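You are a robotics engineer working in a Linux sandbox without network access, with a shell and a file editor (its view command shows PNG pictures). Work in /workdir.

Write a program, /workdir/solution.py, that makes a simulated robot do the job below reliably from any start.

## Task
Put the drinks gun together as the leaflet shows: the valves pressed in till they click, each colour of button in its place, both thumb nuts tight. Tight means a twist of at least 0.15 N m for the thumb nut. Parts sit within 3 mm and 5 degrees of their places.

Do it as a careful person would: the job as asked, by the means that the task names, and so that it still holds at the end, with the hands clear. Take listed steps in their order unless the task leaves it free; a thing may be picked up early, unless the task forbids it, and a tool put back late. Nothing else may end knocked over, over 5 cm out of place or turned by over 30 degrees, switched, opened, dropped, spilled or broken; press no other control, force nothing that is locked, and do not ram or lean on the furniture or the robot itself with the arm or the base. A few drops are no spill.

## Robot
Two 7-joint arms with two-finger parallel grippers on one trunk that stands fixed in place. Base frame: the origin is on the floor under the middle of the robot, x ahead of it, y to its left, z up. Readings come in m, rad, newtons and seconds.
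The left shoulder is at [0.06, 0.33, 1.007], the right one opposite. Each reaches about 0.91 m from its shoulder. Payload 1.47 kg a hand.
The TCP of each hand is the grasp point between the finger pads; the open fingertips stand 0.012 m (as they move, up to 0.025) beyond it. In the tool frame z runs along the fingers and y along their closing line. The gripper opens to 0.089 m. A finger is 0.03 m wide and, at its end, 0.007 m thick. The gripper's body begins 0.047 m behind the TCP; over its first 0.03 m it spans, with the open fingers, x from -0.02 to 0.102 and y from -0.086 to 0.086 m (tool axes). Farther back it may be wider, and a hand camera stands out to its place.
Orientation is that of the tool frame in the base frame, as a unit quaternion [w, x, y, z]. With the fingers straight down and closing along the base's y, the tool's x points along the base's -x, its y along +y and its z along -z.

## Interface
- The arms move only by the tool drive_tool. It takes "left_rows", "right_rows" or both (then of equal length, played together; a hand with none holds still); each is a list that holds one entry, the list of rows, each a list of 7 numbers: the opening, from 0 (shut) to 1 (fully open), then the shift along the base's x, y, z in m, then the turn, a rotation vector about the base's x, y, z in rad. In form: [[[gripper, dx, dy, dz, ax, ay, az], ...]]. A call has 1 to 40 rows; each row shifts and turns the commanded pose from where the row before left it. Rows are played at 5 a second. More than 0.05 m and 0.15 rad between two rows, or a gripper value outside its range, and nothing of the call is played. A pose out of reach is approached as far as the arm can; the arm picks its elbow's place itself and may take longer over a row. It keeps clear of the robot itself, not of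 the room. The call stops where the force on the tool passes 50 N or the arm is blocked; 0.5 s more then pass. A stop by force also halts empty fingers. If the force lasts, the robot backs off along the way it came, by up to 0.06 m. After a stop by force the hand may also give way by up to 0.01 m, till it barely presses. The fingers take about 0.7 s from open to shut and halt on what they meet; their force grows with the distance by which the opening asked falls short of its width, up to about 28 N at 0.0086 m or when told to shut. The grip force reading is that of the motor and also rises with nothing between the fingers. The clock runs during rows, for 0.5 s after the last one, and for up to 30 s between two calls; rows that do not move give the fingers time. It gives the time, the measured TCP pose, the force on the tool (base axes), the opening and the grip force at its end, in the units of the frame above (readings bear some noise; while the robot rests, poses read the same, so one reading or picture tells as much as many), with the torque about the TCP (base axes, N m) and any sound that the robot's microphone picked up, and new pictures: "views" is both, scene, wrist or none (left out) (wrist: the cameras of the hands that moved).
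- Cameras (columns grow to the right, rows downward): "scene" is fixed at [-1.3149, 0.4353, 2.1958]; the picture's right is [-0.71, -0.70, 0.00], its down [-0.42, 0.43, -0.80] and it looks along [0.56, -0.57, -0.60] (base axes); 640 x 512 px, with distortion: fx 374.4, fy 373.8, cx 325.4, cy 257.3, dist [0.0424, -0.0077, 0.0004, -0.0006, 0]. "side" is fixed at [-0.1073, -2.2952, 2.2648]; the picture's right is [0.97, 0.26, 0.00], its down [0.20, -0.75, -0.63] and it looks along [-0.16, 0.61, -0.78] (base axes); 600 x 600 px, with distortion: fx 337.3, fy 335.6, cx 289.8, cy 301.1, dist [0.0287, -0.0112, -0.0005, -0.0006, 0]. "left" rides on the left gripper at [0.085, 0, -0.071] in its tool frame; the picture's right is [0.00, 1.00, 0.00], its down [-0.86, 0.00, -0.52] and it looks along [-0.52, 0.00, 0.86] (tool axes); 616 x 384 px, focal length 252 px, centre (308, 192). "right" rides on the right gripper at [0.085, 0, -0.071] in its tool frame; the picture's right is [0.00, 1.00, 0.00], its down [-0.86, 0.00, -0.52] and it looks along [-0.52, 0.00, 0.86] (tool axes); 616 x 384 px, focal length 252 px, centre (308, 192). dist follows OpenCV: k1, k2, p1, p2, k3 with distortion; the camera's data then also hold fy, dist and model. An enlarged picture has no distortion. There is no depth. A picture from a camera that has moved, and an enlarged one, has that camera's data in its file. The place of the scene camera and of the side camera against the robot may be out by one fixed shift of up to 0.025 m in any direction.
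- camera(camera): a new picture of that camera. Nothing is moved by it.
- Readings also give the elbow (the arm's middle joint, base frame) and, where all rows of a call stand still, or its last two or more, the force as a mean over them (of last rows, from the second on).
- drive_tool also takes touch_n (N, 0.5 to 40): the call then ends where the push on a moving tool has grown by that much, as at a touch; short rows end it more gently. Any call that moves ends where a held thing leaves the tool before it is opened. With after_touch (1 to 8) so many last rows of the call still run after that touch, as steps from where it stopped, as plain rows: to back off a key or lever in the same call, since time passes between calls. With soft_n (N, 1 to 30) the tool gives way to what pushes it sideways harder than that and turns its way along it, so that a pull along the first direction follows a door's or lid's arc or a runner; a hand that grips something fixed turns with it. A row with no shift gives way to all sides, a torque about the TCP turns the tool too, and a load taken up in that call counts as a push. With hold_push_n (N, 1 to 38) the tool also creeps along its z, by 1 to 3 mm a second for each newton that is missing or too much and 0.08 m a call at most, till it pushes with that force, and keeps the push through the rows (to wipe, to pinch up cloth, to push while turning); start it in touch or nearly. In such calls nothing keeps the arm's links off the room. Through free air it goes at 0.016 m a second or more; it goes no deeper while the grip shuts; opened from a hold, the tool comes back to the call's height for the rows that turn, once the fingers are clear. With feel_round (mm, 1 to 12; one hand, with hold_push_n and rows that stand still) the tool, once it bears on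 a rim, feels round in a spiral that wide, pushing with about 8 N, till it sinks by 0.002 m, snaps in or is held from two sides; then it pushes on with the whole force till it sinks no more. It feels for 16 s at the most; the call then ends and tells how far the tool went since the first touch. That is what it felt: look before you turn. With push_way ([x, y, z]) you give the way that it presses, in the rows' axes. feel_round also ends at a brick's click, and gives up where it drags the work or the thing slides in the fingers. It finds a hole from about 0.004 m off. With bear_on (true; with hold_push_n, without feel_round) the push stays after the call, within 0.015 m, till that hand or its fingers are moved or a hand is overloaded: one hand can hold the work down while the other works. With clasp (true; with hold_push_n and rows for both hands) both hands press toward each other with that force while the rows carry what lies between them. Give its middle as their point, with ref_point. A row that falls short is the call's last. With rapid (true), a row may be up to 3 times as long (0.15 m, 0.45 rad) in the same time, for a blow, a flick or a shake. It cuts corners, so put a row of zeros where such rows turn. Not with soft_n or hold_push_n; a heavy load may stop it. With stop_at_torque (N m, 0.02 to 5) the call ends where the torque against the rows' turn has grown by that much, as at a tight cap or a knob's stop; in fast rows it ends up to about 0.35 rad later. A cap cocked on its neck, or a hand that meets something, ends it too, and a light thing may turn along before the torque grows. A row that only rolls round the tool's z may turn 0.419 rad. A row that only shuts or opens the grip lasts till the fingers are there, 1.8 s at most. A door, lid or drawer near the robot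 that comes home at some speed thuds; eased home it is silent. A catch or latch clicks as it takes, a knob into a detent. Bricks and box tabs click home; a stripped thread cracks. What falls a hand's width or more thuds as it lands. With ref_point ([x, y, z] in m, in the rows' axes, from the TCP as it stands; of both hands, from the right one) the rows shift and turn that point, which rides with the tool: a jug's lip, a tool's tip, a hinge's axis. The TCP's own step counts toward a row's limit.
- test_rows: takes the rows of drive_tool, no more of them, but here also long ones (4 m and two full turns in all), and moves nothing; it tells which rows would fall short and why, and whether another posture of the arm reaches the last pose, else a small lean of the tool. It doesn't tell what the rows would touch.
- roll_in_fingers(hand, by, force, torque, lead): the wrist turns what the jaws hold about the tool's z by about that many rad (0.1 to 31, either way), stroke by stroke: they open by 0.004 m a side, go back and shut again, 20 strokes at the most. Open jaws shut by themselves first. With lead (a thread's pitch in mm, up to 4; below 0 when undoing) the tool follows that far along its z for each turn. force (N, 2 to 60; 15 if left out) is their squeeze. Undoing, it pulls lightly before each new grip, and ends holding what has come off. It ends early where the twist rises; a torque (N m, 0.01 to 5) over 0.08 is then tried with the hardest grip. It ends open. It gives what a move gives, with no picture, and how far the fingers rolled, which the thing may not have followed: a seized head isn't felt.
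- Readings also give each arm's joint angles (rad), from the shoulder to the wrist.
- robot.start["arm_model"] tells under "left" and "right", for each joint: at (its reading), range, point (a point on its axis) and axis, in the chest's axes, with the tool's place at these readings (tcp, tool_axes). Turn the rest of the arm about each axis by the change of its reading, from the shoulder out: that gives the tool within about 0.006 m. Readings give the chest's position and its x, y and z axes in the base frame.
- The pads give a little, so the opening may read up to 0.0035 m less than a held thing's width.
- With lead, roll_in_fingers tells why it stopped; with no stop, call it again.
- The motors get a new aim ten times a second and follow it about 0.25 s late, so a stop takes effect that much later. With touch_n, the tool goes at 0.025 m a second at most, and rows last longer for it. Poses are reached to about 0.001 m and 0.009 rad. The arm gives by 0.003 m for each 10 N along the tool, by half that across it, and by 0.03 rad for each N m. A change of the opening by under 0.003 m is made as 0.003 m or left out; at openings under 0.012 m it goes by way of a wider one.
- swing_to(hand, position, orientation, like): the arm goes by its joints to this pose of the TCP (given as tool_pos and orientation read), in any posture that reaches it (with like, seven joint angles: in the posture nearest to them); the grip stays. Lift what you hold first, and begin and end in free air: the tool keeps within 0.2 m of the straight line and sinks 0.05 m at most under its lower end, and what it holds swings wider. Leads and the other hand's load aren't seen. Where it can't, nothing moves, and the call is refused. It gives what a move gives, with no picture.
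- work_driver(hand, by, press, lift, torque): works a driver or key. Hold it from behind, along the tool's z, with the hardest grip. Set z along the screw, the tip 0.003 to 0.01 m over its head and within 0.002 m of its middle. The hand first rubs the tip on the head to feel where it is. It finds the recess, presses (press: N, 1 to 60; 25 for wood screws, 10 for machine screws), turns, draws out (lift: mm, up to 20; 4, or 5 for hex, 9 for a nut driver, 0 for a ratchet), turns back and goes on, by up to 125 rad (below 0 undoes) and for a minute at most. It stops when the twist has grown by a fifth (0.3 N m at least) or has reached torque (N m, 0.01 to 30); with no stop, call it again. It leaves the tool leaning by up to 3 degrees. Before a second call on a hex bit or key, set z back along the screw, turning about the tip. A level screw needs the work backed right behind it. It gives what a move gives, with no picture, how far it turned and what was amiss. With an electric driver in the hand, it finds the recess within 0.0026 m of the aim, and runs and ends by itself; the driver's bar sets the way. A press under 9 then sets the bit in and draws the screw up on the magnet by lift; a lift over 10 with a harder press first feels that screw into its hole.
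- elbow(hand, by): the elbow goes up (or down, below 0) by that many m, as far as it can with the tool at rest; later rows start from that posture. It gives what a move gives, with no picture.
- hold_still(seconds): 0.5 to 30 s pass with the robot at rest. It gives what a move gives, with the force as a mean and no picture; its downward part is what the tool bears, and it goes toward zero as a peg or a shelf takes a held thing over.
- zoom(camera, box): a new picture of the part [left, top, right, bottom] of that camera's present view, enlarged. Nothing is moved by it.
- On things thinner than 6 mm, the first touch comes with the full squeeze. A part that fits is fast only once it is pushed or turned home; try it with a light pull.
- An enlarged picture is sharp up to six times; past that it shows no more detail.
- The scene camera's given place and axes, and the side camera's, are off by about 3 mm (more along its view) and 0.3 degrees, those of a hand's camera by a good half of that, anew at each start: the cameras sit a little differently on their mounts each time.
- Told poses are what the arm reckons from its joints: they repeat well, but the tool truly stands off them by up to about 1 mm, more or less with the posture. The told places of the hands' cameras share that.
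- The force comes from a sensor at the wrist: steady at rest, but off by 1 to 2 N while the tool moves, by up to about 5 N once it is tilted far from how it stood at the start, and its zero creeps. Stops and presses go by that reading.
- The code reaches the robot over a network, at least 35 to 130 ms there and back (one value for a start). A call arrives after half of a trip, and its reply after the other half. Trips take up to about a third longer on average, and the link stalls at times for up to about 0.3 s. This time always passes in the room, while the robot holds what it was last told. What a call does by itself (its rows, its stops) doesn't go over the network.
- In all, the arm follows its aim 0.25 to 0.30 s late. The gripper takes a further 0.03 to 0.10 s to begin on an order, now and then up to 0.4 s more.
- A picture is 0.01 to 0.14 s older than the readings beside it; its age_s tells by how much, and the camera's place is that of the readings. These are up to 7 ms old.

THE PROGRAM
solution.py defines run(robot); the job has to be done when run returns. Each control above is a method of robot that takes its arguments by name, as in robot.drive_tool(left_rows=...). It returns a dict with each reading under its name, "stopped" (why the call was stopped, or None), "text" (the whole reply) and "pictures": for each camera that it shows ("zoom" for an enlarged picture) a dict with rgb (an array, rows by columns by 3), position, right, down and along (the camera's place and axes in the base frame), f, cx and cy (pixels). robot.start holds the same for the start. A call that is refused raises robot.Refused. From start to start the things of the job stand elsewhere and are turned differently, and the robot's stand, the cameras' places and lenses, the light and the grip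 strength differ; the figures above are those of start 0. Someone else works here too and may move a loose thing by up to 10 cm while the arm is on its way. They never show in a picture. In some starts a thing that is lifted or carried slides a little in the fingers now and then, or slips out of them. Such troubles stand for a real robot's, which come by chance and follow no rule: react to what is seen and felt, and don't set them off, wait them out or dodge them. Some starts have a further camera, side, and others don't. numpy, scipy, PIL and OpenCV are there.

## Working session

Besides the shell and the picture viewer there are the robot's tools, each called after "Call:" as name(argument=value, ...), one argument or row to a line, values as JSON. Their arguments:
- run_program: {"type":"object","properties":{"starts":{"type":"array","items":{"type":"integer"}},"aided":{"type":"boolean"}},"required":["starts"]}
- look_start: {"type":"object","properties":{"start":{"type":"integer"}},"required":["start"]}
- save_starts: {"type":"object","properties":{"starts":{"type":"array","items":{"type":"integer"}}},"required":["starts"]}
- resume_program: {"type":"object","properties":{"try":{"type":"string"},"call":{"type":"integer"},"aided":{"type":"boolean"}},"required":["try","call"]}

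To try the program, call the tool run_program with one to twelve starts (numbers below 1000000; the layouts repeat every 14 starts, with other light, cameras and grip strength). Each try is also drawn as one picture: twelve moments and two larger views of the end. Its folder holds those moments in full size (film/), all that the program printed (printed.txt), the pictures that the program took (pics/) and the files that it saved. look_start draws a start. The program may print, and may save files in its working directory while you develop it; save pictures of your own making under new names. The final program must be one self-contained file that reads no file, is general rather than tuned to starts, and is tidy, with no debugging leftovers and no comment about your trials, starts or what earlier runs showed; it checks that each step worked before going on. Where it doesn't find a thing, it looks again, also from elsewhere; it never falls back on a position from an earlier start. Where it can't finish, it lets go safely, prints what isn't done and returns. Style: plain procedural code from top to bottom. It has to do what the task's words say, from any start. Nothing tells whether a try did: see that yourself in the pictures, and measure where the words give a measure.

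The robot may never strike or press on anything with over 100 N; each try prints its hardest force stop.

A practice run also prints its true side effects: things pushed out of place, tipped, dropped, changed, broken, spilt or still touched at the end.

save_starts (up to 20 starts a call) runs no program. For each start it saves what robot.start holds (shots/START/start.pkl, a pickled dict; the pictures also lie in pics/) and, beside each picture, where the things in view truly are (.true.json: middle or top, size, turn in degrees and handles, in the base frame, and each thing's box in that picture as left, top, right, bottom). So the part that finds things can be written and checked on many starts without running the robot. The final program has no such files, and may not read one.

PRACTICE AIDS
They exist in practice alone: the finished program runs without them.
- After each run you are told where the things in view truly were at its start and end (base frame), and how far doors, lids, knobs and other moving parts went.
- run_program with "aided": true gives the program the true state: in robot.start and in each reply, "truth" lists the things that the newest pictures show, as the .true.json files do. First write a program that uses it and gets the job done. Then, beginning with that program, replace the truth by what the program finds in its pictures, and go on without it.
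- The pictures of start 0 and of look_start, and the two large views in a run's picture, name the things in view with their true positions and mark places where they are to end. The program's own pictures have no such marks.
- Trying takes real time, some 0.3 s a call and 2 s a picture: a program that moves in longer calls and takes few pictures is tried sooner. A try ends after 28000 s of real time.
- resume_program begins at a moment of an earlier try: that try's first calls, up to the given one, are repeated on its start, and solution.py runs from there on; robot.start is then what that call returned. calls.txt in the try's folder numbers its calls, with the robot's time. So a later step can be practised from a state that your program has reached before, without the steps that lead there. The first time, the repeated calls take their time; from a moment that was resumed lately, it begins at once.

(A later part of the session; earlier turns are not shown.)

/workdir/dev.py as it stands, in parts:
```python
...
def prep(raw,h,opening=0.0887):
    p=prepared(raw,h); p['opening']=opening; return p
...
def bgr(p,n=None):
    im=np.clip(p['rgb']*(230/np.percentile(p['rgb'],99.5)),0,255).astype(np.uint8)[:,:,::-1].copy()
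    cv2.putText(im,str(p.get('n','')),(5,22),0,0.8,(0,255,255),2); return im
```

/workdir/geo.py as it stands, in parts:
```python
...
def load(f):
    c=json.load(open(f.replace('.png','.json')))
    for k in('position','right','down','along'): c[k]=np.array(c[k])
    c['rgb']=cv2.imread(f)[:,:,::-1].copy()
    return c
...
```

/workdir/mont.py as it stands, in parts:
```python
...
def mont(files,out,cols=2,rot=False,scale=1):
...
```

```bash
cd /workdir && cat src/c_models.py src/d_motion.py
```

```text
# ---------------------------------------------------------------- edge models

def rectangle(half, z, count=24):
    corners = [(half[0] * a, half[1] * b, z) for a, b in ((1, 1), (1, -1), (-1, -1), (-1, 1))]
    return np.vstack([line(a, b, count)[1:-1] for a, b in zip(corners, corners[1:] + corners[:1])])


def finger_model():
    """The edges of the fully open fingers in the tool frame."""
    edges = []
    for side in (1, -1):
        y, back = side * FULL_OPENING / 2, side * (FULL_OPENING / 2 + 7.5 * MM)
        edges += [line([-0.011, y, 0.011], [0.011, y, 0.011], 30),
                  line([-0.01435, y, 0.008], [-0.01435, y, -0.02], 30),
                  line([0.01435, y, 0.008], [0.01435, y, -0.02], 20),
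                  line([0.015, back, 0.006], [0.015, back, -0.018], 20)]
    return np.vstack(edges)


def gun_model():
    rims = [circle(x, y, z, r, 24) for x, y, _ in BORES for r, z in ((8.2 * MM, 0.0), (7.2 * MM, -MM))]
    return np.vstack(rims + [rectangle((63 * MM, 28 * MM), 0.0)])


def plate_model(name):
    """The top edges of a plate, from the middle of its underside."""
    top, radius = PLATES[name]["thickness"], PLATES[name]["hole"]
    return np.vstack([circle(x, y, top, radius, 24) for x, y, _ in BORES]
                     + [circle(x, y, top, 3.8 * MM, 14) for x, y, _ in STUDS] + [rectangle(PLATE_HALF, top)])


def sight_lines(points, eye, length=0.09):
    return points[:, None] + unit(eye - points)[:, None] * np.arange(0.7 * MM, length, 0.7 * MM)[:, None]


def round_model(kind, eye, place, axes):
    """The edges of a round part that can be seen from eye."""
    stack = STACKS[kind]
    eye = (eye - place) @ axes
    edges = [circle(0, 0, stack[-1, 2], stack[-1, 0] - MM)]
    for radius, bottom, top in stack:
        rim = top - MM if top - bottom > 3 * MM else top
        edges += [circle(0, 0, rim, radius, 48), circle(0, 0, bottom, radius)]
        off_axis = np.hypot(eye[0], eye[1])
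        count = int((rim - bottom) * off_axis / np.linalg.norm(eye) / (0.7 * MM))
        if count > 1 and off_axis > radius:
            for side in (1, -1):
                foot = radius * heading(np.arctan2(eye[1], eye[0]) + side * np.arccos(radius / off_axis))
                edges.append(line(foot + bottom * UP, foot + rim * UP, count))
    edges = np.vstack(edges)
    sight = sight_lines(edges[:, :3], eye)
    hidden = np.zeros(len(edges), bool)
    for radius, bottom, top in stack:
        inside = np.hypot(sight[..., 0], sight[..., 1]) < radius - 0.2 * MM
        hidden |= (inside & (sight[..., 2] > bottom) & (sight[..., 2] < top - MM)).any(axis=1)
    return moved(edges[~hidden], place, axes)


def fingertip(opening):
    """How far the fingertips stand beyond the TCP: the fingers swing on 55 mm links."""
    return np.sqrt(0.055 ** 2 - (opening / 2 - 0.0089) ** 2) - 0.030


def corner_pose(point, yaw, tilt, opening):
    """The tool's pose with the middle between the pads' lowest corners at point."""
    axes = leaning(yaw, tilt)
    return point - axes @ [-0.015 if tilt >= 0 else 0.015, 0, fingertip(opening)], axes


def behind_fingers(pic, points):
    sight = (sight_lines(points, pic["eye"], 0.3) - pic["tcp"]) @ pic["tool"]
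    out = np.abs(sight[..., 1]) - pic["opening"] / 2
    back = fingertip(pic["opening"]) - sight[..., 2]
    thickness = np.interp(back, [0, 0.006, 0.03, 0.06], [0.009, 0.014, 0.018, 0.05])
    return ((np.abs(sight[..., 0]) < 0.016) & (back > -MM) & (out > -0.6 * MM) & (out < thickness)).any(axis=1)


def in_view(pic, model, margin=3):
    """The part of a model that lies in the picture and not behind the fingers."""
    pixels = project(pic, model[:, :3])
    inside = ((pixels > margin) & (pixels < np.array(pic["rgb"].shape[1::-1]) - margin)).all(axis=1)
    return model[inside & ~behind_fingers(pic, model[:, :3])]


# ---------------------------------------------------------------- finding things

def plan_view(pic, z, cell=0.8 * MM, reach=0.4):
    """The picture laid out on the level z: a map of colours and the base x, y of its corner."""
    height, width = pic["rgb"].shape[:2]
    below = on_level(pic, (width / 2, height / 2), z)[:2]
    frame = [on_level(pic, (u, v), z)[:2] for u in (0, width) for v in (0, height)]
    low = np.maximum(np.min(frame, axis=0), below - reach)
    high = np.minimum(np.max(frame, axis=0), below + reach)
    xs, ys = np.meshgrid(np.arange(low[0], high[0], cell), np.arange(low[1], high[1], cell))
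    pixels = project(pic, np.dstack([xs, ys, np.full(xs.shape, z)])).astype(np.float32)
    return {"rgb": cv2.remap(pic["rgb"], pixels, None, cv2.INTER_LINEAR), "corner": low, "cell": cell, "z": z}


def ring_map(view, radius):
    """For each place of a plan view, how well a circle of this radius is drawn round it."""
    if "lines" not in view:
        tensor = edge_tensor(view["rgb"], 1.0)
        energy = tensor[..., 0] + tensor[..., 2] + np.float32(1e-6)
        weight = np.sqrt(energy) / (np.sqrt(energy) + 1) / energy
        view["lines"] = (tensor[..., 0] - tensor[..., 2]) * weight, 2 * tensor[..., 1] * weight
    r = radius / view["cell"]
    y, x = np.mgrid[-int(r) - 3:int(r) + 4, -int(r) - 3:int(r) + 4]
    band = np.exp(-0.5 * ((np.hypot(x, y) - r) / 0.8) ** 2)
    band /= band.sum()
    angle = 2 * np.arctan2(y, x)
    return (cv2.filter2D(view["lines"][0], -1, (band * np.cos(angle)).astype(np.float32))
            + cv2.filter2D(view["lines"][1], -1, (band * np.sin(angle)).astype(np.float32)))


def peaks(view, score, least, most=150):
    rows, columns = np.nonzero((score == maximum_filter(score, 9)) & (score > least))
    order = np.argsort(-score[rows, columns])[:most]
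    places = view["corner"] + view["cell"] * np.column_stack([columns, rows])[order]
    return np.column_stack([places, np.full(len(places), view["z"])]), score[rows, columns][order]


def hole_patterns(pic, z, radius):
    """Places and yaws, best first, at which the six-hole pattern shows on the level z."""
    view = plan_view(pic, z)
    rings = ring_map(view, radius)
    seeds, _ = peaks(view, rings, 0.15)
    rings = cv2.dilate(rings, np.ones((3, 3), np.uint8))
    yaws = np.radians(np.arange(0, 360, 2.0))
    turns = Rotation.from_rotvec(yaws[:, None] * UP).as_matrix().transpose(0, 2, 1)
    found = []
    for seed in seeds:
        holes = seed + (BORES - BORES[2]) @ turns
        values = sample(rings, (holes[..., :2] - view["corner"]) / view["cell"])
        values = 0.5 * values.mean(axis=1) + 0.5 * np.sort(values, axis=1)[:, 1]
        best = np.argmax(values)
        found.append((float(values[best]), holes[best].mean(axis=0), yaws[best]))
    return sorted((f for f in found if f[0] > 0.2), key=lambda f: -f[0])[:6]


def colour_at(pic, points):
    """The median colour at some points, with the table's grey as (1, 1, 1)."""
    if "grey" not in pic:
        pixels = pic["rgb"][::4, ::4].reshape(-1, 3)
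        top = pixels.max(axis=1)
        dull = pixels[(top - pixels.min(axis=1) < 0.25 * top) & (top > 0.6 * np.median(top)) & (top < 245)]
        pic["grey"] = np.median(dull if len(dull) > 50 else pixels, axis=0) + 1
    return np.median(sample(pic["rgb"], project(pic, points)), axis=0) / pic["grey"]


def disc(place, inner, outer):
    return np.vstack([circle(*place, r, 16)[:, :3] for r in np.linspace(inner, outer, 3)])


def hue_saturation_value(colour):
    return cv2.cvtColor(np.float32([[colour]]), cv2.COLOR_RGB2HSV)[0, 0]


# ---------------------------------------------------------------- moving and looking

def call(control, **arguments):
    reply = getattr(state["robot"], control)(**arguments)
    if "left_tool_pos" in reply:
        state["reading"] = reply
    trace(control, arguments, reply)  #DEV
    return reply


def reading(hand, name):
    return np.array(state["reading"][f"{hand}_{name}"])


def pose(hand):
    return reading(hand, "tool_pos"), Rotation.from_quat(np.roll(reading(hand, "orientation"), -1)).as_matrix()


def row(hand, shift=(0, 0, 0), rotation=(0, 0, 0)):
    return [float(v) for v in (np.clip(state["jaws"][hand] / FULL_OPENING, 0, 1), *shift, *rotation)]


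def rows_through(hand, start, poses, pace=0.04):
    rows = []
    for (p0, a0), (p1, a1) in zip([start] + list(poses), poses):
        rotation = Rotation.from_matrix(a1 @ a0.T).as_rotvec()
        count = int(max(1, np.ceil(np.linalg.norm(p1 - p0) / pace), np.ceil(np.linalg.norm(rotation) / 0.12)))
        rows += [row(hand, (p1 - p0) / count, rotation / count)] * count
    return rows


def play(hand, rows, **options):
    """Play rows and keep count of the commanded pose, which is finer than the motors' steps."""
    track = [state["aim"][hand]]
    reply = call("drive_tool", **{f"{hand}_rows": [rows]}, **options)
    for step in np.repeat(np.array(rows) / 10, 10, axis=0):
        track.append((track[-1][0] + step[1:4], turn(step[4:]) @ track[-1][1]))
    place, axes = pose(hand)
    if "on the row's line" in reply["text"]:
        track.append(min(track, key=lambda p: np.linalg.norm(p[0] - place) + 0.01 * np.linalg.norm(p[1] - axes)))
    elif reply["stopped"] or "out of reach" in reply["text"]:
        track.append((place, axes))
    state["aim"][hand] = track[-1]
    return reply


def go(hand, *poses, pace=0.04, settle=0, **options):
    """Move through poses. Gives why the move was stopped, or None."""
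    rows = rows_through(hand, state["aim"][hand], poses, pace) + [row(hand)] * settle
    for first in range(0, len(rows), 40):
        reply = play(hand, rows[first:first + 40], **options)
        if reply["stopped"]:
            break
    log("   miss", (pose(hand)[0] - poses[-1][0]) / MM, Rotation.from_matrix(pose(hand)[1] @ poses[-1][1].T).as_rotvec() / MM)  #DEV
    return reply["stopped"]


def settle_at(hand, place, axes, tolerance=0.3 * MM):
    """Go to a pose in free air and correct what the motors' coarse steps leave over."""
    stopped = go(hand, (place, axes), pace=0.01, settle=1)
    for _ in range(4):
        miss = place - pose(hand)[0]
        if stopped or np.linalg.norm(miss[:2]) < tolerance:
            break
        stopped = play(hand, [row(hand, 0.7 * miss), row(hand)])["stopped"]
    return stopped


def set_jaws(hand, opening):
    state["jaws"][hand] = opening
    play(hand, [row(hand)])
    return float(reading(hand, "opening"))


def give(hand):
    """How the tool's pose yields to a force and a torque on it, as a 6 x 6 matrix."""
    model = state["arm_model"][hand]
    axes, origin, joints = np.array(state["reading"]["chest axes"]).T, np.zeros(3), []
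    for point, axis, start, angle in zip(model["point"], model["axis"], model["at"], reading(hand, "joint angles")):
        point, axis = axes @ point + origin, axes @ unit(np.array(axis))
        joints.append((point, axis))
        step = turn(axis * (angle - start))
        axes, origin = step @ axes, step @ (origin - point) + point
    tcp = axes @ model["tcp"] + origin
    jacobian = np.array([[*np.cross(axis, tcp - point), *axis] for point, axis in joints]).T
    matrix = jacobian / JOINT_STIFFNESS @ jacobian.T
    tool = pose(hand)[1]
    matrix[:3, :3] += tool * TOOL_GIVE @ tool.T
    return matrix


def force(hand):
    return reading(hand, "contact_force") - state["rest_force"][hand]


def bear_down(hand, push, rows=2):
    """Lean on what the hand touches with this force, straight down. Gives the reply."""
    step = give(hand)[:, :3] @ (force(hand) - push * UP)
    return play(hand, [row(hand, step[:3] / rows, step[3:] / rows)] * rows + [row(hand)] * 2)


def look(hand, point=None, span=None):
    """A picture from a hand; with a point, enlarged so that it is about span high there."""
    if point is None:
        raw = call("camera", camera=hand)["pictures"][hand]
    else:
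        place, axes = pose(hand)
        seen = CAMERA_AXES @ ((point - place) @ axes - state["mount"][hand])
        centre, f = state["lens"][hand]
        half = centre * np.clip(f * span / (2 * centre[1] * max(seen[2], 0.02)), 1 / 6, 1)
        middle = np.clip(centre + f * seen[:2] / max(seen[2], 0.02), half, 2 * centre - half)
        raw = call("zoom", camera=hand, box=[float(v) for v in (*(middle - half), *(middle + half))])["pictures"]["zoom"]
    pic = prepared(raw, hand)
    pic["opening"] = float(reading(hand, "opening"))
    keep(pic)  #DEV
    return pic


def swing(hand, place, axes):
    """Go by the joints to a pose, with the elbow up and the wrist in the middle of its range."""
    call("swing_to", hand=hand, position=[float(v) for v in place], like=EASY_POSTURE,
         orientation=[float(v) for v in np.roll(Rotation.from_matrix(axes).as_quat(), 1)])
    state["aim"][hand] = place, axes


def calibrate_camera(hand):
    """Find how the camera sits on its mount from the outline of the open fingers."""
    place, axes = pose(hand)
    pic = look(hand, place, 0.075)
    shift, _, support = fit_edges(pic, moved(finger_model(), pic["tcp"], pic["tool"]), pic["tcp"],
                                  [slide(axis, 6 * MM) for axis in pic["tool"].T], step=0.8 * MM)
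    if support > 0.55:
        state["mount"][hand] = state["mount"][hand] - shift @ pic["tool"]
    log("mount", hand, state["mount"][hand] / MM, support)  #DEV
    return support > 0.55


def begin(robot):
    state.update(robot=robot, reading=robot.start, arm_model=robot.start["arm_model"],
                 rest_force={}, aim={}, jaws={}, told_mount={}, mount={}, lens={})
    for hand in HANDS:
        raw = robot.start["pictures"][hand]
        place, axes = pose(hand)
        axes = np.array([raw["right"], raw["down"], raw["along"]]).T @ CAMERA_AXES
        state["told_mount"][hand] = state["mount"][hand] = (raw["position"] - place) @ axes
        state["lens"][hand] = np.array([raw["cx"], raw["cy"]]), raw["f"]
        state["jaws"][hand], state["aim"][hand] = FULL_OPENING, pose(hand)
```

```bash
cd /workdir && cat xlib.py build.py devhooks.py L show.py dev.py
```

```text
def up(p,dz): return p[0]+dz*UP,p[1]
def fit_gun(h,G,extra=None):
    state['jaws'][h]=FULL_OPENING; A=leaning(0,0.63)
    go(h,up(pose(h),0.9-pose(h)[0][2]),(G+[-0.035,0,0.075],A),settle=2)
    p=look(h,G,0.15)
    sh,R,sc=fit_edges(p,in_view(p,moved(gun_model(),G,E3)),G,[slide(E3[0],0.003),slide(E3[1],0.003),slide(E3[2],0.004),spin(UP,0.03)])
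    G=G+sh; log('gun',G*1000,sc,R[1,0]*57.3); return G
def take_round(h,kind,V,yaw,T,height,ahead,w):
    state['jaws'][h]=w+0.014
    P=lambda: corner_pose(V+height*UP-ahead*heading(yaw),yaw,T,w)
    go(h,up(pose(h),0.9-pose(h)[0][2]),up(P(),0.11),up(P(),0.04),settle=2)
    p=look(h,V+0.02*UP,0.05)
    sh,_,sc=fit_edges(p,in_view(p,round_model(kind,p['eye'],V,E3)),V,[slide(E3[0],0.009),slide(E3[1],0.009)]); V=V+sh; log(kind,V*1000,sc)
    go(h,up(P(),0.015)); go(h,P(),pace=0.003,touch_n=5)
    set_jaws(h,0); p,a=pose(h); held=(V-p)@a
    go(h,up(P(),0.015),pace=0.004)
    return held

def seat_valve(h,held,B,T=0.63):
    A=leaning(0,T); P=(B-A@held,A)
    if go(h,up(pose(h),0.02),up(P,0.035),up(P,0.008)):
        look(h); return False
    settle_at(h,*up(P,0.004))
    state['rest_force'][h]=reading(h,'contact_force')
    go(h,up(P,-0.006),pace=0.001,touch_n=4); log('depth',(pose(h)[0]-P[0])*1000)
    for F in (8,13,17):
        r=bear_down(h,F); d=(pose(h)[0]-P[0])*1000; log('depth',d)
        if d[2]<-7.5: break
    bear_down(h,0)
    set_jaws(h,0.014)
    Q=corner_pose(B+0.017*UP,0,T,0)
    go(h,up(pose(h),0.02),pace=0.01); set_jaws(h,0)
    settle_at(h,*up(Q,0.012),tolerance=0.0006)
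    go(h,up(Q,-0.002),pace=0.001,touch_n=4); log('top',(pose(h)[0]-Q[0])*1000)
    for F in (14,20,25,30,34,38):
        r=bear_down(h,F); log('top',(pose(h)[0]-Q[0])*1000)
        if 'heard' in r: break
    bear_down(h,0)
    go(h,up(pose(h),0.03),pace=0.01)
    return True
def tr(r,name):
    return [(t['centre'],t['yaw'],t['tilt']) for t in r.get('truth',[]) if name in t['name']]
def take_plate(h,name,C,yaw,T,below):
    state['jaws'][h]=0.07
    P=lambda: corner_pose(C-below*UP-0.004*heading(yaw),yaw,T,0.054)
    go(h,up(pose(h),0.9-pose(h)[0][2]),up(P(),0.13),up(P(),0.075),settle=2)
    p=look(h,C,0.16)
    sh,R,sc=fit_edges(p,in_view(p,moved(plate_model(name),C,about_z(yaw))),C,[slide(E3[0],0.004),slide(E3[1],0.004),spin(UP,0.05)])
    C=C+sh; yaw+=np.arctan2(R[1,0],R[0,0]); log(name,C*1000,yaw*57.3,sc)
    go(h,up(P(),0.025)); go(h,P(),pace=0.003,touch_n=5)
    set_jaws(h,0); p,a=pose(h); held=(C-p)@a,a.T@about_z(yaw)
    go(h,up(P(),0.015),pace=0.004)
    return held
def seat_plate(h,name,held,S,below):
    A=held[1].T; P=(S-A@held[0],A)
    if go(h,up(pose(h),0.10),up(P,0.04),up(P,0.03),settle=1): look(h); return False
    p=look(h,S+0.03*UP,0.15); t,a=pose(h); C=t+a@held[0]; ax=a@held[1]
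    sh,R,sc=fit_edges(p,in_view(p,moved(plate_model(name),C,ax)),C,[slide(ax[:,0],0.002),slide(UP,0.003),spin(ax[:,1],0.03)]); log('inhand',sh*1000,Rotation.from_matrix(R).as_rotvec()*1000,sc)
    settle_at(h,*up(P,0.027))
    state['rest_force'][h]=reading(h,'contact_force')
    go(h,up(P,below+0.001),pace=0.001,touch_n=2); log('depth',(pose(h)[0]-P[0])*1000)
    look(h,S,0.15)
    set_jaws(h,0.062)
    go(h,up(pose(h),0.05),pace=0.01); look(h,S,0.15)
    return True
def stems_model():
    return np.vstack([circle(x,y,0.0155,0.004,24) for x,y,_ in BORES]+[plate_model('retainer')])
def fit_built(h,G,model):
    state['jaws'][h]=FULL_OPENING; A=leaning(0,0.63)
    go(h,up(pose(h),0.92-pose(h)[0][2]),(G+[-0.035,0,0.085],A),settle=2)
    p=look(h,G,0.15)
    sh,R,sc=fit_edges(p,in_view(p,moved(model,G,E3)),G,[slide(E3[0],0.003),slide(E3[1],0.003),slide(E3[2],0.004),spin(UP,0.03)])
    G=G+sh; log('built',G*1000,sc,R[1,0]*57.3); return G
import sys, glob
src=''.join(open(f).read() for f in sorted(glob.glob('src/*.py')))
if sys.argv[1]=='final':
    src=''.join(l for l in src.splitlines(True) if '#DEV' not in l)
else:
    src+=open('devhooks.py').read()
    if sys.argv[1]!='dev': src+=''.join(open(a).read() for a in sys.argv[1:])
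open('solution.py','w').write(src)
compile(src,'solution.py','exec')

# ---- dev hooks
import pickle as _pk, re as _re, time as _time
np.set_printoptions(precision=2, suppress=True, linewidth=200)
_N = [0]; _LOG = open('log.txt', 'w')
def log(*a):
    print(f"[{_N[0]}]", *[round(float(x), 3) if isinstance(x, (float, np.floating)) else x for x in a], file=_LOG, flush=True)
def trace(control, arguments, reply):
    _N[0] += 1
    if control in ('zoom', 'camera'): return
    hands = [h for h in HANDS if h + '_rows' in arguments or arguments.get('hand') == h] or (list(HANDS) if control == 'hold_still' else [])
    extra = [l for l in reply['text'].split('\n') if not _re.match(r'(clock|left_|right_|chest|(left|right) joints allow)', l)]
    opts = {k: v for k, v in arguments.items() if not k.endswith('_rows') and k not in ('hand','like','position','orientation')}
    extra = [l for l in extra if not l.startswith('stops so far')]
    newkeys = [k for k in reply if not _re.match(r'(clock|left|right|chest|text|stopped|pictures|truth|stops|heard)', k)]
    if newkeys: extra.append(str({k: reply[k] for k in newkeys}))
    if control == 'test_rows':
        log('  test', extra); return
    for h in hands:
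        log(' ', control[:5], h[0], len(arguments.get(h + '_rows', [[]])[0]), opts or '', 't', reply['clock'], np.array(reply[h + '_tool_pos']) * 1000, 'F', reply.get(h + '_mean force', reply[h + '_contact_force']), 'M', reply[h + '_moment'], 'w', round(reply[h + '_opening'] * 1000, 1), reply[h + '_gripper_force'], 'j', np.array(reply[h + '_joint angles']), _re.sub(r'; the commanded pose now.*got','',' | '.join(extra)).replace('the force on the tool changed by as much as was asked','touch'))
def keep(pic):
    d = {k: v for k, v in pic.items() if k != 'rgb'}
    d['png'] = cv2.imencode('.png', pic['rgb'].astype(np.uint8))[1]
    d['state'] = {k: v for k, v in state.items() if k not in ('robot', 'reading')}
    pic['n'] = d['n'] = _N[0]
    _pk.dump(d, open(f'p{_N[0]:04d}.pkl', 'wb'))

def checkpoint(name):
    log('CHECKPOINT', name)
    _pk.dump((_N[0], {k: v for k, v in state.items() if k != 'robot'}), open(f'cp_{name}.pkl', 'wb'))
def restore(robot, run, name):
    n, d = _pk.load(open(f'/workdir/runs/{run}/cp_{name}.pkl', 'rb')); _N[0] = n
    state.update(d); state['robot'] = robot
E3 = np.eye(3)
def restore_at(robot, run, name, n, **jaws):
    restore(robot, run, name); _N[0] = n; state['reading'] = robot.start
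    for h in HANDS: state['aim'][h] = pose(h)
    state['jaws'].update(jaws)
#!/bin/bash
# L [run dir] : compact log
R=${1:-$(ls -d /workdir/runs/* | tail -1)}
sed -E 's/ j \[[^]]*\]//; s/  +/ /g' $R/log.txt
from dev import *
import sys
run=sys.argv[1] if sys.argv[1].startswith('runs') else lastrun('' if sys.argv[1]=='-' else sys.argv[1])
ns=[int(a) for a in sys.argv[4:]] or allpics(run)
print(run,ns)
mont([bgr(getpic(run,n)) for n in ns],'pics/m.png',int(sys.argv[2]),False,float(sys.argv[3]))
import glob, pickle, numpy as np, cv2
from mont import mont
for f in sorted(glob.glob('/workdir/src/*.py')): exec(compile(open(f).read(),f,'exec'),globals())
def draw(pic,model,col=(0,255,0),im=None,s=1):
    if im is None:
        im=np.clip(pic['rgb']*(220/np.percentile(pic['rgb'],99.5)),0,255).astype(np.uint8)[:,:,::-1].copy()
        if s!=1: im=cv2.resize(im,None,fx=s,fy=s,interpolation=cv2.INTER_CUBIC)
    for u,v in project(pic,model[:,:3]):
        cv2.circle(im,(int(((u+.5)*s-.5)*16),int(((v+.5)*s-.5)*16)),10,col,-1,cv2.LINE_AA,4)
    return im
state['told_mount']={'left':np.array([84.25,0.43,-70.88])*MM,'right':np.array([86.57,1.16,-70.34])*MM}
state['mount']=dict(state['told_mount'])
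def prep(raw,h,opening=0.0887):
    p=prepared(raw,h); p['opening']=opening; return p
def calib(d,h):
    state['mount'][h]=state['told_mount'][h]
    p=prep(d[h+'_fingers'],h)
    sh,_,v=fit_edges(p,moved(finger_model(),p['tcp'],p['tool']),p['tcp'],[slide(a,0.006) for a in p['tool'].T],step=0.8*MM)
    state['mount'][h]=state['told_mount'][h]-p['tool'].T@sh
    return v
E3=np.eye(3)
def log(*a): print(*[round(float(x), 3) if isinstance(x, (float, np.floating)) else x for x in a])
np.set_printoptions(precision=2, suppress=True, linewidth=200)
def lastrun(s=''):
    return sorted(glob.glob(f'/workdir/runs/*start{s}' if s!='' else '/workdir/runs/*'))[-1]
def getpic(run,n,restore=False):
    d=pickle.load(open(f'{run}/p{n:04d}.pkl','rb')); d['rgb']=cv2.imdecode(d['png'],1).astype(np.float32)
    if restore: state.update(d['state'])
    return d
def allpics(run): return [int(f[-8:-4]) for f in sorted(glob.glob(run+'/p????.pkl'))]
def bgr(p,n=None):
    im=np.clip(p['rgb']*(230/np.percentile(p['rgb'],99.5)),0,255).astype(np.uint8)[:,:,::-1].copy()
    cv2.putText(im,str(p.get('n','')),(5,22),0,0.8,(0,255,255),2); return im
```

```bash
cd /workdir && cat x6.py x7.py x8.py x9.py t5.py mont.py; ls shots/0 shots/0/pics start0/pics; nproc; free -m
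```

```text
def run(robot):
    restore(robot,'014_start0','retainer'); G=state['G']; G[2]=0.8035
    go('left',(np.array([0.62,0.15,1.0]),leaning(0,0.6)),(np.array([0.36,0.38,1.03]),leaning(0,0.5)))
    h='right'; swing(h,np.array([0.40,-0.30,1.03]),leaning(0,0.5))
    go(h,(np.array([0.60,-0.12,0.95]),leaning(0,0.63)),settle=2); calibrate_camera(h)
    G=fit_built(h,G,stems_model()); G[2]=0.8035; state['G']=G
    checkpoint('right')
    spots={'red':([0.535,-0.042],0.0),'yellow':([0.514,-0.13],0.3),'green':([0.626,-0.137],0.3),'orange':([0.672,-0.19],0.3),'white':([0.63,-0.049],0.7),'blue':([0.564,-0.119],0.3)}
    for i,c in enumerate(LEAFLET_COLOURS):
        V,yaw=spots[c]; T=0.66
        held=take_round(h,'button',np.array(V+[0.73]),yaw,T,0.008,0.001,0.016)
        A=leaning(0.75,T); B=G+BORES[i]+0.0155*UP; P=(B-A@held,A)
        if go(h,(pose(h)[0]*[1,1,0]+[0,0,0.87],pose(h)[1]),up(P,0.02),up(P,0.008)): look(h); continue
        settle_at(h,*up(P,0.004)); look(h,B+0.01*UP,0.06)
        state['rest_force'][h]=reading(h,'contact_force')
        go(h,up(P,-0.013),pace=0.001,touch_n=3); log('depth',(pose(h)[0]-P[0])*1000)
        for F in (4,8,12) if i else (4,8,12,16,20):
            r=bear_down(h,F); d=(pose(h)[0]-P[0])*1000; log('depth',d)
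        bear_down(h,0)
        set_jaws(h,0.020)
        go(h,up(pose(h),0.03),pace=0.01); look(h,B,0.06)
    checkpoint('buttons')
def run(robot):
    restore(robot,'015_start0','buttons'); G=state['G']; h='right'
    held=take_plate(h,'face',np.array([0.744,-0.095,0.742]),np.radians(-22),0.63,0.002)
    S=G+0.005*UP; A=held[1].T; P=(S-A@held[0],A)
    if go(h,up(pose(h),0.10),up(P,0.04),up(P,0.028),settle=1): look(h); return False
    p=look(h,S+0.03*UP,0.15); t,a=pose(h); C=t+a@held[0]; ax=a@held[1]
    sh,R,sc=fit_edges(p,in_view(p,moved(plate_model('face'),C,ax)),C,[slide(ax[:,0],0.002),slide(UP,0.003),spin(ax[:,1],0.06)]); log('inhand',sh*1000,Rotation.from_matrix(R).as_rotvec()*1000,sc)
    held=(C+sh-t)@a,a.T@R@ax; A=held[1].T; P=(S-A@held[0],A)
    settle_at(h,*up(P,0.024))
    state['rest_force'][h]=reading(h,'contact_force')
    go(h,up(P,-0.002),pace=0.001,touch_n=2); log('depth',(pose(h)[0]-P[0])*1000)
    look(h,S,0.15)
    for F in (3,5): bear_down(h,F); log('depth',(pose(h)[0]-P[0])*1000)
    bear_down(h,0)
    set_jaws(h,0.062)
    go(h,up(pose(h),0.05),pace=0.01); look(h,S,0.15)
    checkpoint('face')
    held=take_round(h,'nut',np.array([0.716,-0.183,0.73]),0.4,0.72,0.012,0.001,0.023)
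    A=leaning(0.8,0.72); B=G+STUDS[0]+0.025*UP; P=(B-A@held,A)
    if go(h,(pose(h)[0]*[1,1,0]+[0,0,0.88],pose(h)[1]),up(P,0.02),up(P,0.008)): look(h); return
    settle_at(h,*up(P,0.004)); look(h,B+0.01*UP,0.06)
    state['rest_force'][h]=reading(h,'contact_force')
    go(h,up(P,-0.010),pace=0.001,touch_n=3); log('depth',(pose(h)[0]-P[0])*1000)
    for F in (3,5): bear_down(h,F); log('depth',(pose(h)[0]-P[0])*1000)
    state['held']=held
    checkpoint('nut')
def arc(start,pivot,angle,dz=0.0):
    n=int(np.ceil(abs(angle)/0.11)); p,a=start
    return [(pivot+about_z(angle*k/n)@(p-pivot)+UP*dz*k/n,about_z(angle*k/n)@a) for k in range(1,n+1)]
def run(robot):
    restore_at(robot,'016_start0','nut',364); h='right'; G=state['G']; held=state['held']
    state['aim'][h]=pose(h)[0]-give(h)[:3,:3]@force(h),pose(h)[1]
    p,a=pose(h); pivot=p+a@held; log('pivot',pivot*1000)
    go(h,(p-0.002*UP,a)); go(h,*arc(state['aim'][h],pivot,-1.0),settle=1); set_jaws(h,0.032)
    p=look(h,pivot+0.02*UP,0.06)
    sh,_,sc=fit_edges(p,in_view(p,round_model('nut',p['eye'],pivot,E3)),pivot,[slide(E3[0],0.003),slide(E3[1],0.003)]); pivot=pivot+sh; log('pivot',pivot*1000,sc)
    c=pivot*[1,1,0]+UP*(G[2]+0.027)
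    at=lambda yaw: corner_pose(c-0.002*heading(yaw),yaw,0.72,0.023)
    go(h,at(-0.2),pace=0.005); y=-0.2
    tight=0
    for k in range(40):
        go(h,*[at(v) for v in np.linspace(y,1.15,14)[1:]],settle=1)
        set_jaws(h,0); z0=pose(h)[0][2]; m0=reading(h,'moment')
        st=go(h,*[at(v) for v in np.linspace(1.15,-0.3,14)[1:]],stop_at_torque=0.2+0.15*tight,settle=1)
        a=pose(h)[1]; y=np.arctan2(a[1,0],a[0,0])
        log('STROKE',k,y,(pose(h)[0][2]-z0)*1000,reading(h,'moment')-m0,force(h),st)
        set_jaws(h,0.032)
        if st: tight+=1; checkpoint('tight%d'%tight)
        if tight>=4: break
    look(h,pivot+0.02*UP,0.06)
def arc(start,pivot,angle,dz=0.0):
    n=int(np.ceil(abs(angle)/0.14)); p,a=start
    return [(pivot+about_z(angle*k/n)@(p-pivot)+UP*dz*k/n,about_z(angle*k/n)@a) for k in range(1,n+1)]
def run(robot):
    restore_at(robot,'016_start0','nut',364); h='right'; G=state['G']; held=state['held']
    state['aim'][h]=pose(h)[0]-give(h)[:3,:3]@force(h),pose(h)[1]
    p,a=pose(h); pivot=p+a@held
    go(h,(p-0.002*UP,a),*arc((p-0.002*UP,a),pivot,-0.4)); set_jaws(h,0.029)
    pivot=np.array([0.8053,0.0146,0.8247]); yaw=0.4; T=0.72
    c=pivot*[1,1,0]+UP*(G[2]+0.027); f=heading(yaw); l=heading(yaw+np.pi/2)
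    at=lambda a,b,z=0,w=0.029: corner_pose(c+(a-0.001)*f+b*l+z*UP,yaw,T,w)
    log('give',give(h)[:3,:3]*1000, l@give(h)[:3,:3]@l*1000)
    def top():
        go(h,at(0,0),at(0,0,0.022)); state['jaws'][h]=0.012
        go(h,at(0,0,0.019,0.012),settle=1); go(h,at(0,0,0.006,0.012),pace=0.003,touch_n=2); log('TOP',(pose(h)[0]-at(0,0,0,0.012)[0])[2]*1000)
        go(h,at(0,0,0.022)); state['jaws'][h]=0.029; go(h,at(0,0,0.022),at(0,0,0))
    top()
    for side,n in ((0.006,4),(0.008,4),(0.006,4)):
        path=[]
        for k in range(n): path+=[at(-0.009,-side),at(0,-side),at(0.009,-side),at(0.009,side),at(0,side),at(-0.009,side)]
        go(h,at(-0.009,0),*path); log('RUB',side,force(h),reading(h,'moment'))
        top()
from dev import *
import json
for s in range(14):
    T={}
    for f in glob.glob(f'shots/{s}/pics/*.true.json'):
        for t in json.load(open(f))['things']: T[t['name']+str(t['centre'])]=t
    print(s,[(t['name'],t['centre'],t['size'],t['yaw']) for t in T.values() if not any(k in t['name'] for k in('button','cartridge','nut','r plate','e plate'))] if s in (0,13) else '')
d=pickle.load(open('data/s1.pkl','rb'))
for k,v in d.items():
    if k!='truth': print(k,v['rgb'].shape,round(v['f']),np.round(v['position'],3),np.round(v['along'],2))
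print([(t['name'],t['size']) for t in d['truth']][-6:])
for s in [1,2,3,4,5,6,7,8,9,10,11,13]:
    d=pickle.load(open(f'data/s{s}.pkl','rb')); p=prep(d['left_survey'],'left'); q=prep(d['right_survey'],'right'); out=[]
    for t in d['truth']:
        if any(k in t['name'] for k in('button','nut')) or ('cartridge' in t['name'] and not any('va' in o for o in out)):
            c=np.array(t['centre']); c[2]=t['foot_top_z'][1]; r=t['size'][0]/2
            pic=p if c[1]>0.05 else q
            col=colour_at(pic,disc(c,0.5*r,0.75*r) if 'cart' not in t['name'] else disc(c,0.001,0.003)); h=hue_saturation_value(col)
            out.append(f"{t['name'][:2]} {h[0]:.0f} {h[1]:.2f} {h[2]:.1f}")
    print(s,' | '.join(out))
import sys, cv2, numpy as np
def mont(files,out,cols=2,rot=False,scale=1):
    ims=[cv2.imread(f) if isinstance(f,str) else f for f in files]
    if rot: ims=[i[::-1,::-1] for i in ims]
    if scale!=1: ims=[cv2.resize(i,None,fx=scale,fy=scale,interpolation=cv2.INTER_AREA if scale<1 else cv2.INTER_CUBIC) for i in ims]
    h=max(i.shape[0] for i in ims); w=max(i.shape[1] for i in ims)
    rows=(len(ims)+cols-1)//cols
    M=np.zeros((rows*h,cols*w,3),np.uint8)
    for k,i in enumerate(ims):
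        M[k//cols*h:k//cols*h+i.shape[0],k%cols*w:k%cols*w+i.shape[1]]=i
    cv2.imwrite(out,M)
if __name__=='__main__':
    a=sys.argv[1:]
    mont(a[4:],a[0],int(a[1]),bool(int(a[2])),float(a[3]))
shots/0:
pics
start.pkl

shots/0/pics:
000_left.json
000_left.png
000_left.true.json
000_right.json
000_right.png
000_right.true.json
000_scene.json
000_scene.png
000_scene.true.json
000_side.json
000_side.png
000_side.true.json

start0/pics:
000_left.json
000_left.png
000_right.json
000_right.png
000_scene.json
000_scene.png
000_side.json
000_side.png
2
               total        used        free      shared  buff/cache   available
Mem:            3984         215        3864          13          56        3769
Swap:              0           0           0
```

```bash
cd /workdir && python3 - <<'E'
import json,glob,pickle
import numpy as np
for s in range(14):
    fs=glob.glob(f'shots/{s}/pics/*.true.json')
    seen={}
    for f in fs:
        d=json.load(open(f))
        ths=d if isinstance(d,list) else d.get('things',d)
        for t in ths: seen[t['name']]=t
    if s in (0,13): print(json.dumps(list(seen.values()))[:3500])
    st=pickle.load(open(f'shots/{s}/start.pkl','rb'))
    print(s, st['left_tool_pos'], st['right_tool_pos'], st['left_orientation'], list(st['pictures']))
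E
```

```text
[{"name": "red button", "centre": [0.535, -0.042, 0.738], "size": [0.019, 0.018, 0.017], "yaw": -108.0, "tilt": 0, "foot_top_z": [0.73, 0.747], "box": [201, 188, 212, 199]}, {"name": "yellow button", "centre": [0.514, -0.13, 0.738], "size": [0.019, 0.018, 0.017], "yaw": -64.0, "tilt": 0, "foot_top_z": [0.73, 0.747], "box": [153, 178, 167, 190]}, {"name": "green button", "centre": [0.626, -0.137, 0.738], "size": [0.019, 0.018, 0.017], "yaw": -82.0, "tilt": 0, "foot_top_z": [0.73, 0.747], "box": [166, 223, 178, 234]}, {"name": "orange button", "centre": [0.672, -0.19, 0.738], "size": [0.019, 0.018, 0.017], "yaw": -81.0, "tilt": 0, "foot_top_z": [0.73, 0.747], "box": [149, 239, 161, 249]}, {"name": "white button", "centre": [0.63, -0.049, 0.738], "size": [0.019, 0.018, 0.017], "yaw": -108.0, "tilt": 0, "foot_top_z": [0.73, 0.747], "box": [207, 224, 218, 235]}, {"name": "blue button", "centre": [0.564, -0.119, 0.738], "size": [0.019, 0.018, 0.017], "yaw": -62.0, "tilt": 0, "foot_top_z": [0.73, 0.747], "box": [167, 200, 179, 211]}, {"name": "retainer plate", "centre": [0.774, 0.139, 0.744], "size": [0.054, 0.124, 0.005], "yaw": -87.0, "tilt": 0, "foot_top_z": [0.742, 0.747], "box": [285, 258, 311, 295]}, {"name": "face plate", "centre": [0.744, -0.095, 0.747], "size": [0.054, 0.124, 0.01], "yaw": -112.0, "tilt": 0, "foot_top_z": [0.742, 0.752], "box": [204, 250, 218, 274]}, {"name": "valve cartridge", "centre": [0.584, 0.098, 0.749], "size": [0.014, 0.014, 0.031], "yaw": -107.0, "tilt": 0, "foot_top_z": [0.734, 0.765], "box": [273, 212, 281, 223]}, {"name": "thumb nut", "centre": [0.716, -0.183, 0.741], "size": [0.023, 0.023, 0.022], "yaw": -116.0, "tilt": 0, "foot_top_z": [0.73, 0.752], "box": [155, 254, 168, 266]}]
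0 [0.3561, 0.1637, 1.1021] [0.3736, -0.117, 1.0968] [0.0, 0.0, 1.0, -0.001] ['scene', 'right', 'left', 'side']
1 [0.4378, 0.1528, 1.0417] [0.4267, -0.1794, 1.0449] [0.0, 0.0, 1.0, 0.001] ['scene', 'right', 'left', 'side']
2 [0.359, 0.1564, 1.123] [0.4412, -0.1392, 1.0622] [0.0, 0.0, 1.0, 0.0] ['scene', 'right', 'left', 'side']
3 [0.4129, 0.2091, 1.0948] [0.3602, -0.1536, 1.0896] [0.0, 0.001, 1.0, 0.0] ['scene', 'right', 'left', 'side']
4 [0.403, 0.2281, 1.066] [0.3619, -0.1492, 1.114] [0.001, 0.001, 1.0, 0.0] ['scene', 'right', 'left', 'side']
5 [0.4051, 0.2238, 1.0996] [0.4377, -0.1507, 1.0309] [0.0, 0.001, 1.0, 0.0] ['scene', 'right', 'left', 'side']
6 [0.4359, 0.1557, 1.0494] [0.3488, -0.179, 1.1106] [0.0, 0.0, 1.0, 0.0] ['scene', 'right', 'left', 'side']
7 [0.4283, 0.1746, 1.0323] [0.4099, -0.2158, 1.0597] [-0.001, 0.001, 1.0, 0.0] ['scene', 'right', 'left', 'side']
8 [0.3715, 0.1242, 1.0766] [0.4334, -0.1621, 1.0339] [0.0, 0.001, 1.0, 0.0] ['scene', 'right', 'left', 'side']
9 [0.431, 0.1687, 1.0303] [0.3514, -0.1724, 1.106] [-0.001, 0.0, 1.0, 0.001] ['scene', 'right', 'left', 'side']
10 [0.4192, 0.1958, 1.0268] [0.4099, -0.214, 1.0499] [0.0, 0.001, 1.0, 0.0] ['scene', 'right', 'left', 'side']
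11 [0.3724, 0.1207, 1.1164] [0.3738, -0.1169, 1.0822] [0.0, 0.001, 1.0, 0.0] ['scene', 'right', 'left', 'side']
12 [0.453, 0.2252, 1.0336] [0.3551, -0.1639, 1.0977] [0.0, 0.0, 1.0, 0.0] ['scene', 'right', 'left', 'side']
[{"name": "red button", "centre": [0.419, 0.322, 0.738], "size": [0.019, 0.018, 0.017], "yaw": -83.0, "tilt": 0, "foot_top_z": [0.73, 0.747], "box": [244, 128, 257, 142]}, {"name": "yellow button", "centre": [0.556, 0.368, 0.738], "size": [0.019, 0.018, 0.017], "yaw": -37.0, "tilt": 0, "foot_top_z": [0.73, 0.747], "box": [277, 197, 287, 209]}, {"name": "green button", "centre": [0.349, 0.376, 0.738], "size": [0.019, 0.018, 0.017], "yaw": -61.0, "tilt": 0, "foot_top_z": [0.73, 0.747], "box": [274, 83, 287, 97]}, {"name": "orange button", "centre": [0.541, 0.264, 0.738], "size": [0.019, 0.018, 0.017], "yaw": -75.0, "tilt": 0, "foot_top_z": [0.73, 0.747], "box": [222, 191, 234, 203]}, {"name": "white button", "centre": [0.518, 0.426, 0.738], "size": [0.019, 0.018, 0.017], "yaw": -28.0, "tilt": 0, "foot_top_z": [0.73, 0.747], "box": [307, 180, 317, 193]}, {"name": "blue button", "centre": [0.482, 0.324, 0.738], "size": [0.019, 0.018, 0.017], "yaw": -56.0, "tilt": 0, "foot_top_z": [0.73, 0.747], "box": [250, 163, 261, 176]}, {"name": "retainer plate", "centre": [0.459, 0.623, 0.744], "size": [0.054, 0.124, 0.005], "yaw": -40.0, "tilt": 0, "foot_top_z": [0.742, 0.747], "box": [391, 123, 462, 190]}, {"name": "face plate", "centre": [0.618, 0.455, 0.747], "size": [0.054, 0.124, 0.01], "yaw": -45.0, "tilt": 0, "foot_top_z": [0.742, 0.752], "box": [295, 205, 356, 256]}, {"name": "valve cartridge", "centre": [0.357, 0.517, 0.749], "size": [0.014, 0.014, 0.031], "yaw": -42.0, "tilt": 0, "foot_top_z": [0.734, 0.765], "box": [368, 91, 380, 103]}, {"name": "thumb nut",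 "centre": [0.666, 0.389, 0.741], "size": [0.023, 0.023, 0.022], "yaw": -40.0, "tilt": 0, "foot_top_z": [0.73, 0.752], "box": [289, 241, 300, 254]}]
13 [0.3672, 0.4198, 1.0746] [0.3877, 0.0513, 1.0923] [0.0, 0.0, 1.0, 0.0] ['scene', 'right', 'left', 'side']
```

View /workdir/start0/pics/000_left.png

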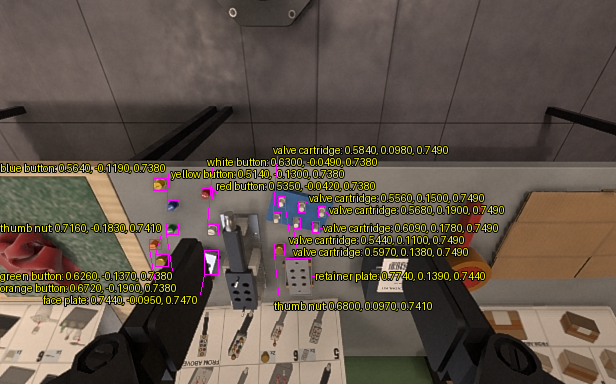

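```bash
cd /workdir && cat > t6.py <<'E'
from dev import *
ims=[]
for s in (1,4,13):
    d=pickle.load(open(f'data/s{s}.pkl','rb'))
    for k in ('left_survey','right_survey','left_gunwide'):
        if k in d: ims.append(bgr(prep(d[k],k.split('_')[0])))
mont(ims,'pics/m.png',3,False,1.0)
import json
for s in range(14):
    T={}
    for f in glob.glob(f'shots/{s}/pics/*.true.json'):
        for t in json.load(open(f))['things']: T[t['name']+str(t['centre'])]=t
    print(s,' '.join(f"{t['name'][:3]}({t['centre'][0]*1000:.0f},{t['centre'][1]*1000:.0f}"+(f",{t['yaw']+90:.0f})" if 'plate' in t['name'] else ')') for t in T.values()))
E
python3 t6.py
```

```text
0 red(535,-42) yel(514,-130) gre(626,-137) ora(672,-190) whi(630,-49) blu(564,-119) ret(774,139,3) fac(744,-95,-22) val(568,190) val(556,150) val(544,110) val(609,178) val(597,138) val(584,98) thu(680,97) thu(716,-183)
1 red(705,-169) yel(527,-107) gre(517,-2) ora(578,-195) whi(619,-88) blu(564,-144) ret(688,116,10) fac(734,-84,0) val(542,187) val(537,145) val(532,104) val(583,182) val(579,141) val(574,99) thu(791,103) thu(780,-159)
2 red(649,-148) yel(566,-196) gre(606,-48) ora(554,-78) whi(638,-108) blu(697,-110) ret(719,118,2) fac(792,-116,-1) val(528,203) val(547,166) val(566,129) val(565,222) val(584,185) val(603,148) thu(685,235) thu(811,-186)
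3 red(583,-43) yel(510,-148) gre(653,-144) ora(550,-120) whi(673,-41) blu(601,-137) ret(783,126,8) fac(772,-93,-8) val(626,238) val(628,196) val(629,154) val(668,239) val(670,198) val(671,156) thu(770,232) thu(700,-177)
4 red(675,-129) yel(591,-173) gre(683,-70) ora(526,-86) whi(625,-57) blu(655,-174) ret(755,132,3) fac(782,-103,16) val(592,214) val(595,172) val(598,130) val(633,217) val(637,175) val(640,133) thu(748,214) thu(770,-194)
5 red(539,-62) yel(656,-143) gre(589,-84) ora(524,-146) whi(651,-94) blu(700,-40) ret(718,123,-13) fac(746,-113,0) val(569,199) val(560,158) val(551,116) val(610,190) val(601,149) val(592,108) thu(749,207) thu(705,-186)
6 red(540,-76) yel(562,-189) gre(586,-93) ora(632,-189) whi(652,-96) blu(578,-131) ret(694,118,15) fac(759,-97,1) val(522,196) val(528,155) val(535,113) val(563,203) val(570,162) val(577,120) thu(665,206) thu(756,-167)
7 red(637,-132) yel(549,-162) gre(583,-56) ora(754,-199) whi(633,-68) blu(620,-191) ret(777,129,3) fac(742,-100,-11) val(618,251) val(618,209) val(618,167) val(660,251) val(660,209) val(660,167) thu(660,91) thu(703,-185)
8 red(689,-184) yel(543,-92) gre(668,-146) ora(607,-175) whi(631,-53) blu(641,-102) ret(761,114,12) fac(778,-88,16) val(577,226) val(588,185) val(599,145) val(618,237) val(629,196) val(640,156) thu(711,193) thu(729,-162)
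9 red(649,-137) yel(547,-164) gre(534,-77) ora(615,-189) whi(623,-59) blu(583,-85) ret(766,135,-11) fac(754,-97,5) val(614,207) val(597,169) val(579,131) val(652,190) val(635,152) val(617,114) thu(758,213) thu(686,-188)
10 red(636,-136) yel(510,-53) gre(602,-43) ora(529,-159) whi(644,-76) blu(677,-201) ret(774,114,-2) fac(759,-88,-11) val(614,178) val(620,137) val(626,95) val(656,184) val(662,143) val(668,101) thu(767,243) thu(723,-191)
11 red(552,-97) yel(526,-170) gre(518,27) ora(631,-196) whi(628,-53) blu(586,-146) ret(782,118,13) fac(756,-102,16) val(577,220) val(559,182) val(541,144) val(615,202) val(597,164) val(579,126) thu(677,113) thu(725,-193)
12 red(679,-129) yel(540,-86) gre(520,-20) ora(588,-190) whi(610,-63) blu(680,-46) ret(755,115,-13) fac(776,-107,14) val(540,222) val(548,180) val(556,139) val(581,230) val(589,189) val(597,147) thu(748,217) thu(754,-200)
13 red(419,322) yel(556,368) gre(349,376) ora(541,264) whi(518,426) blu(482,324) ret(459,623,50) fac(618,455,45) val(266,542) val(297,514) val(329,486) val(294,573) val(325,545) val(357,517) thu(299,670) thu(666,389)
```

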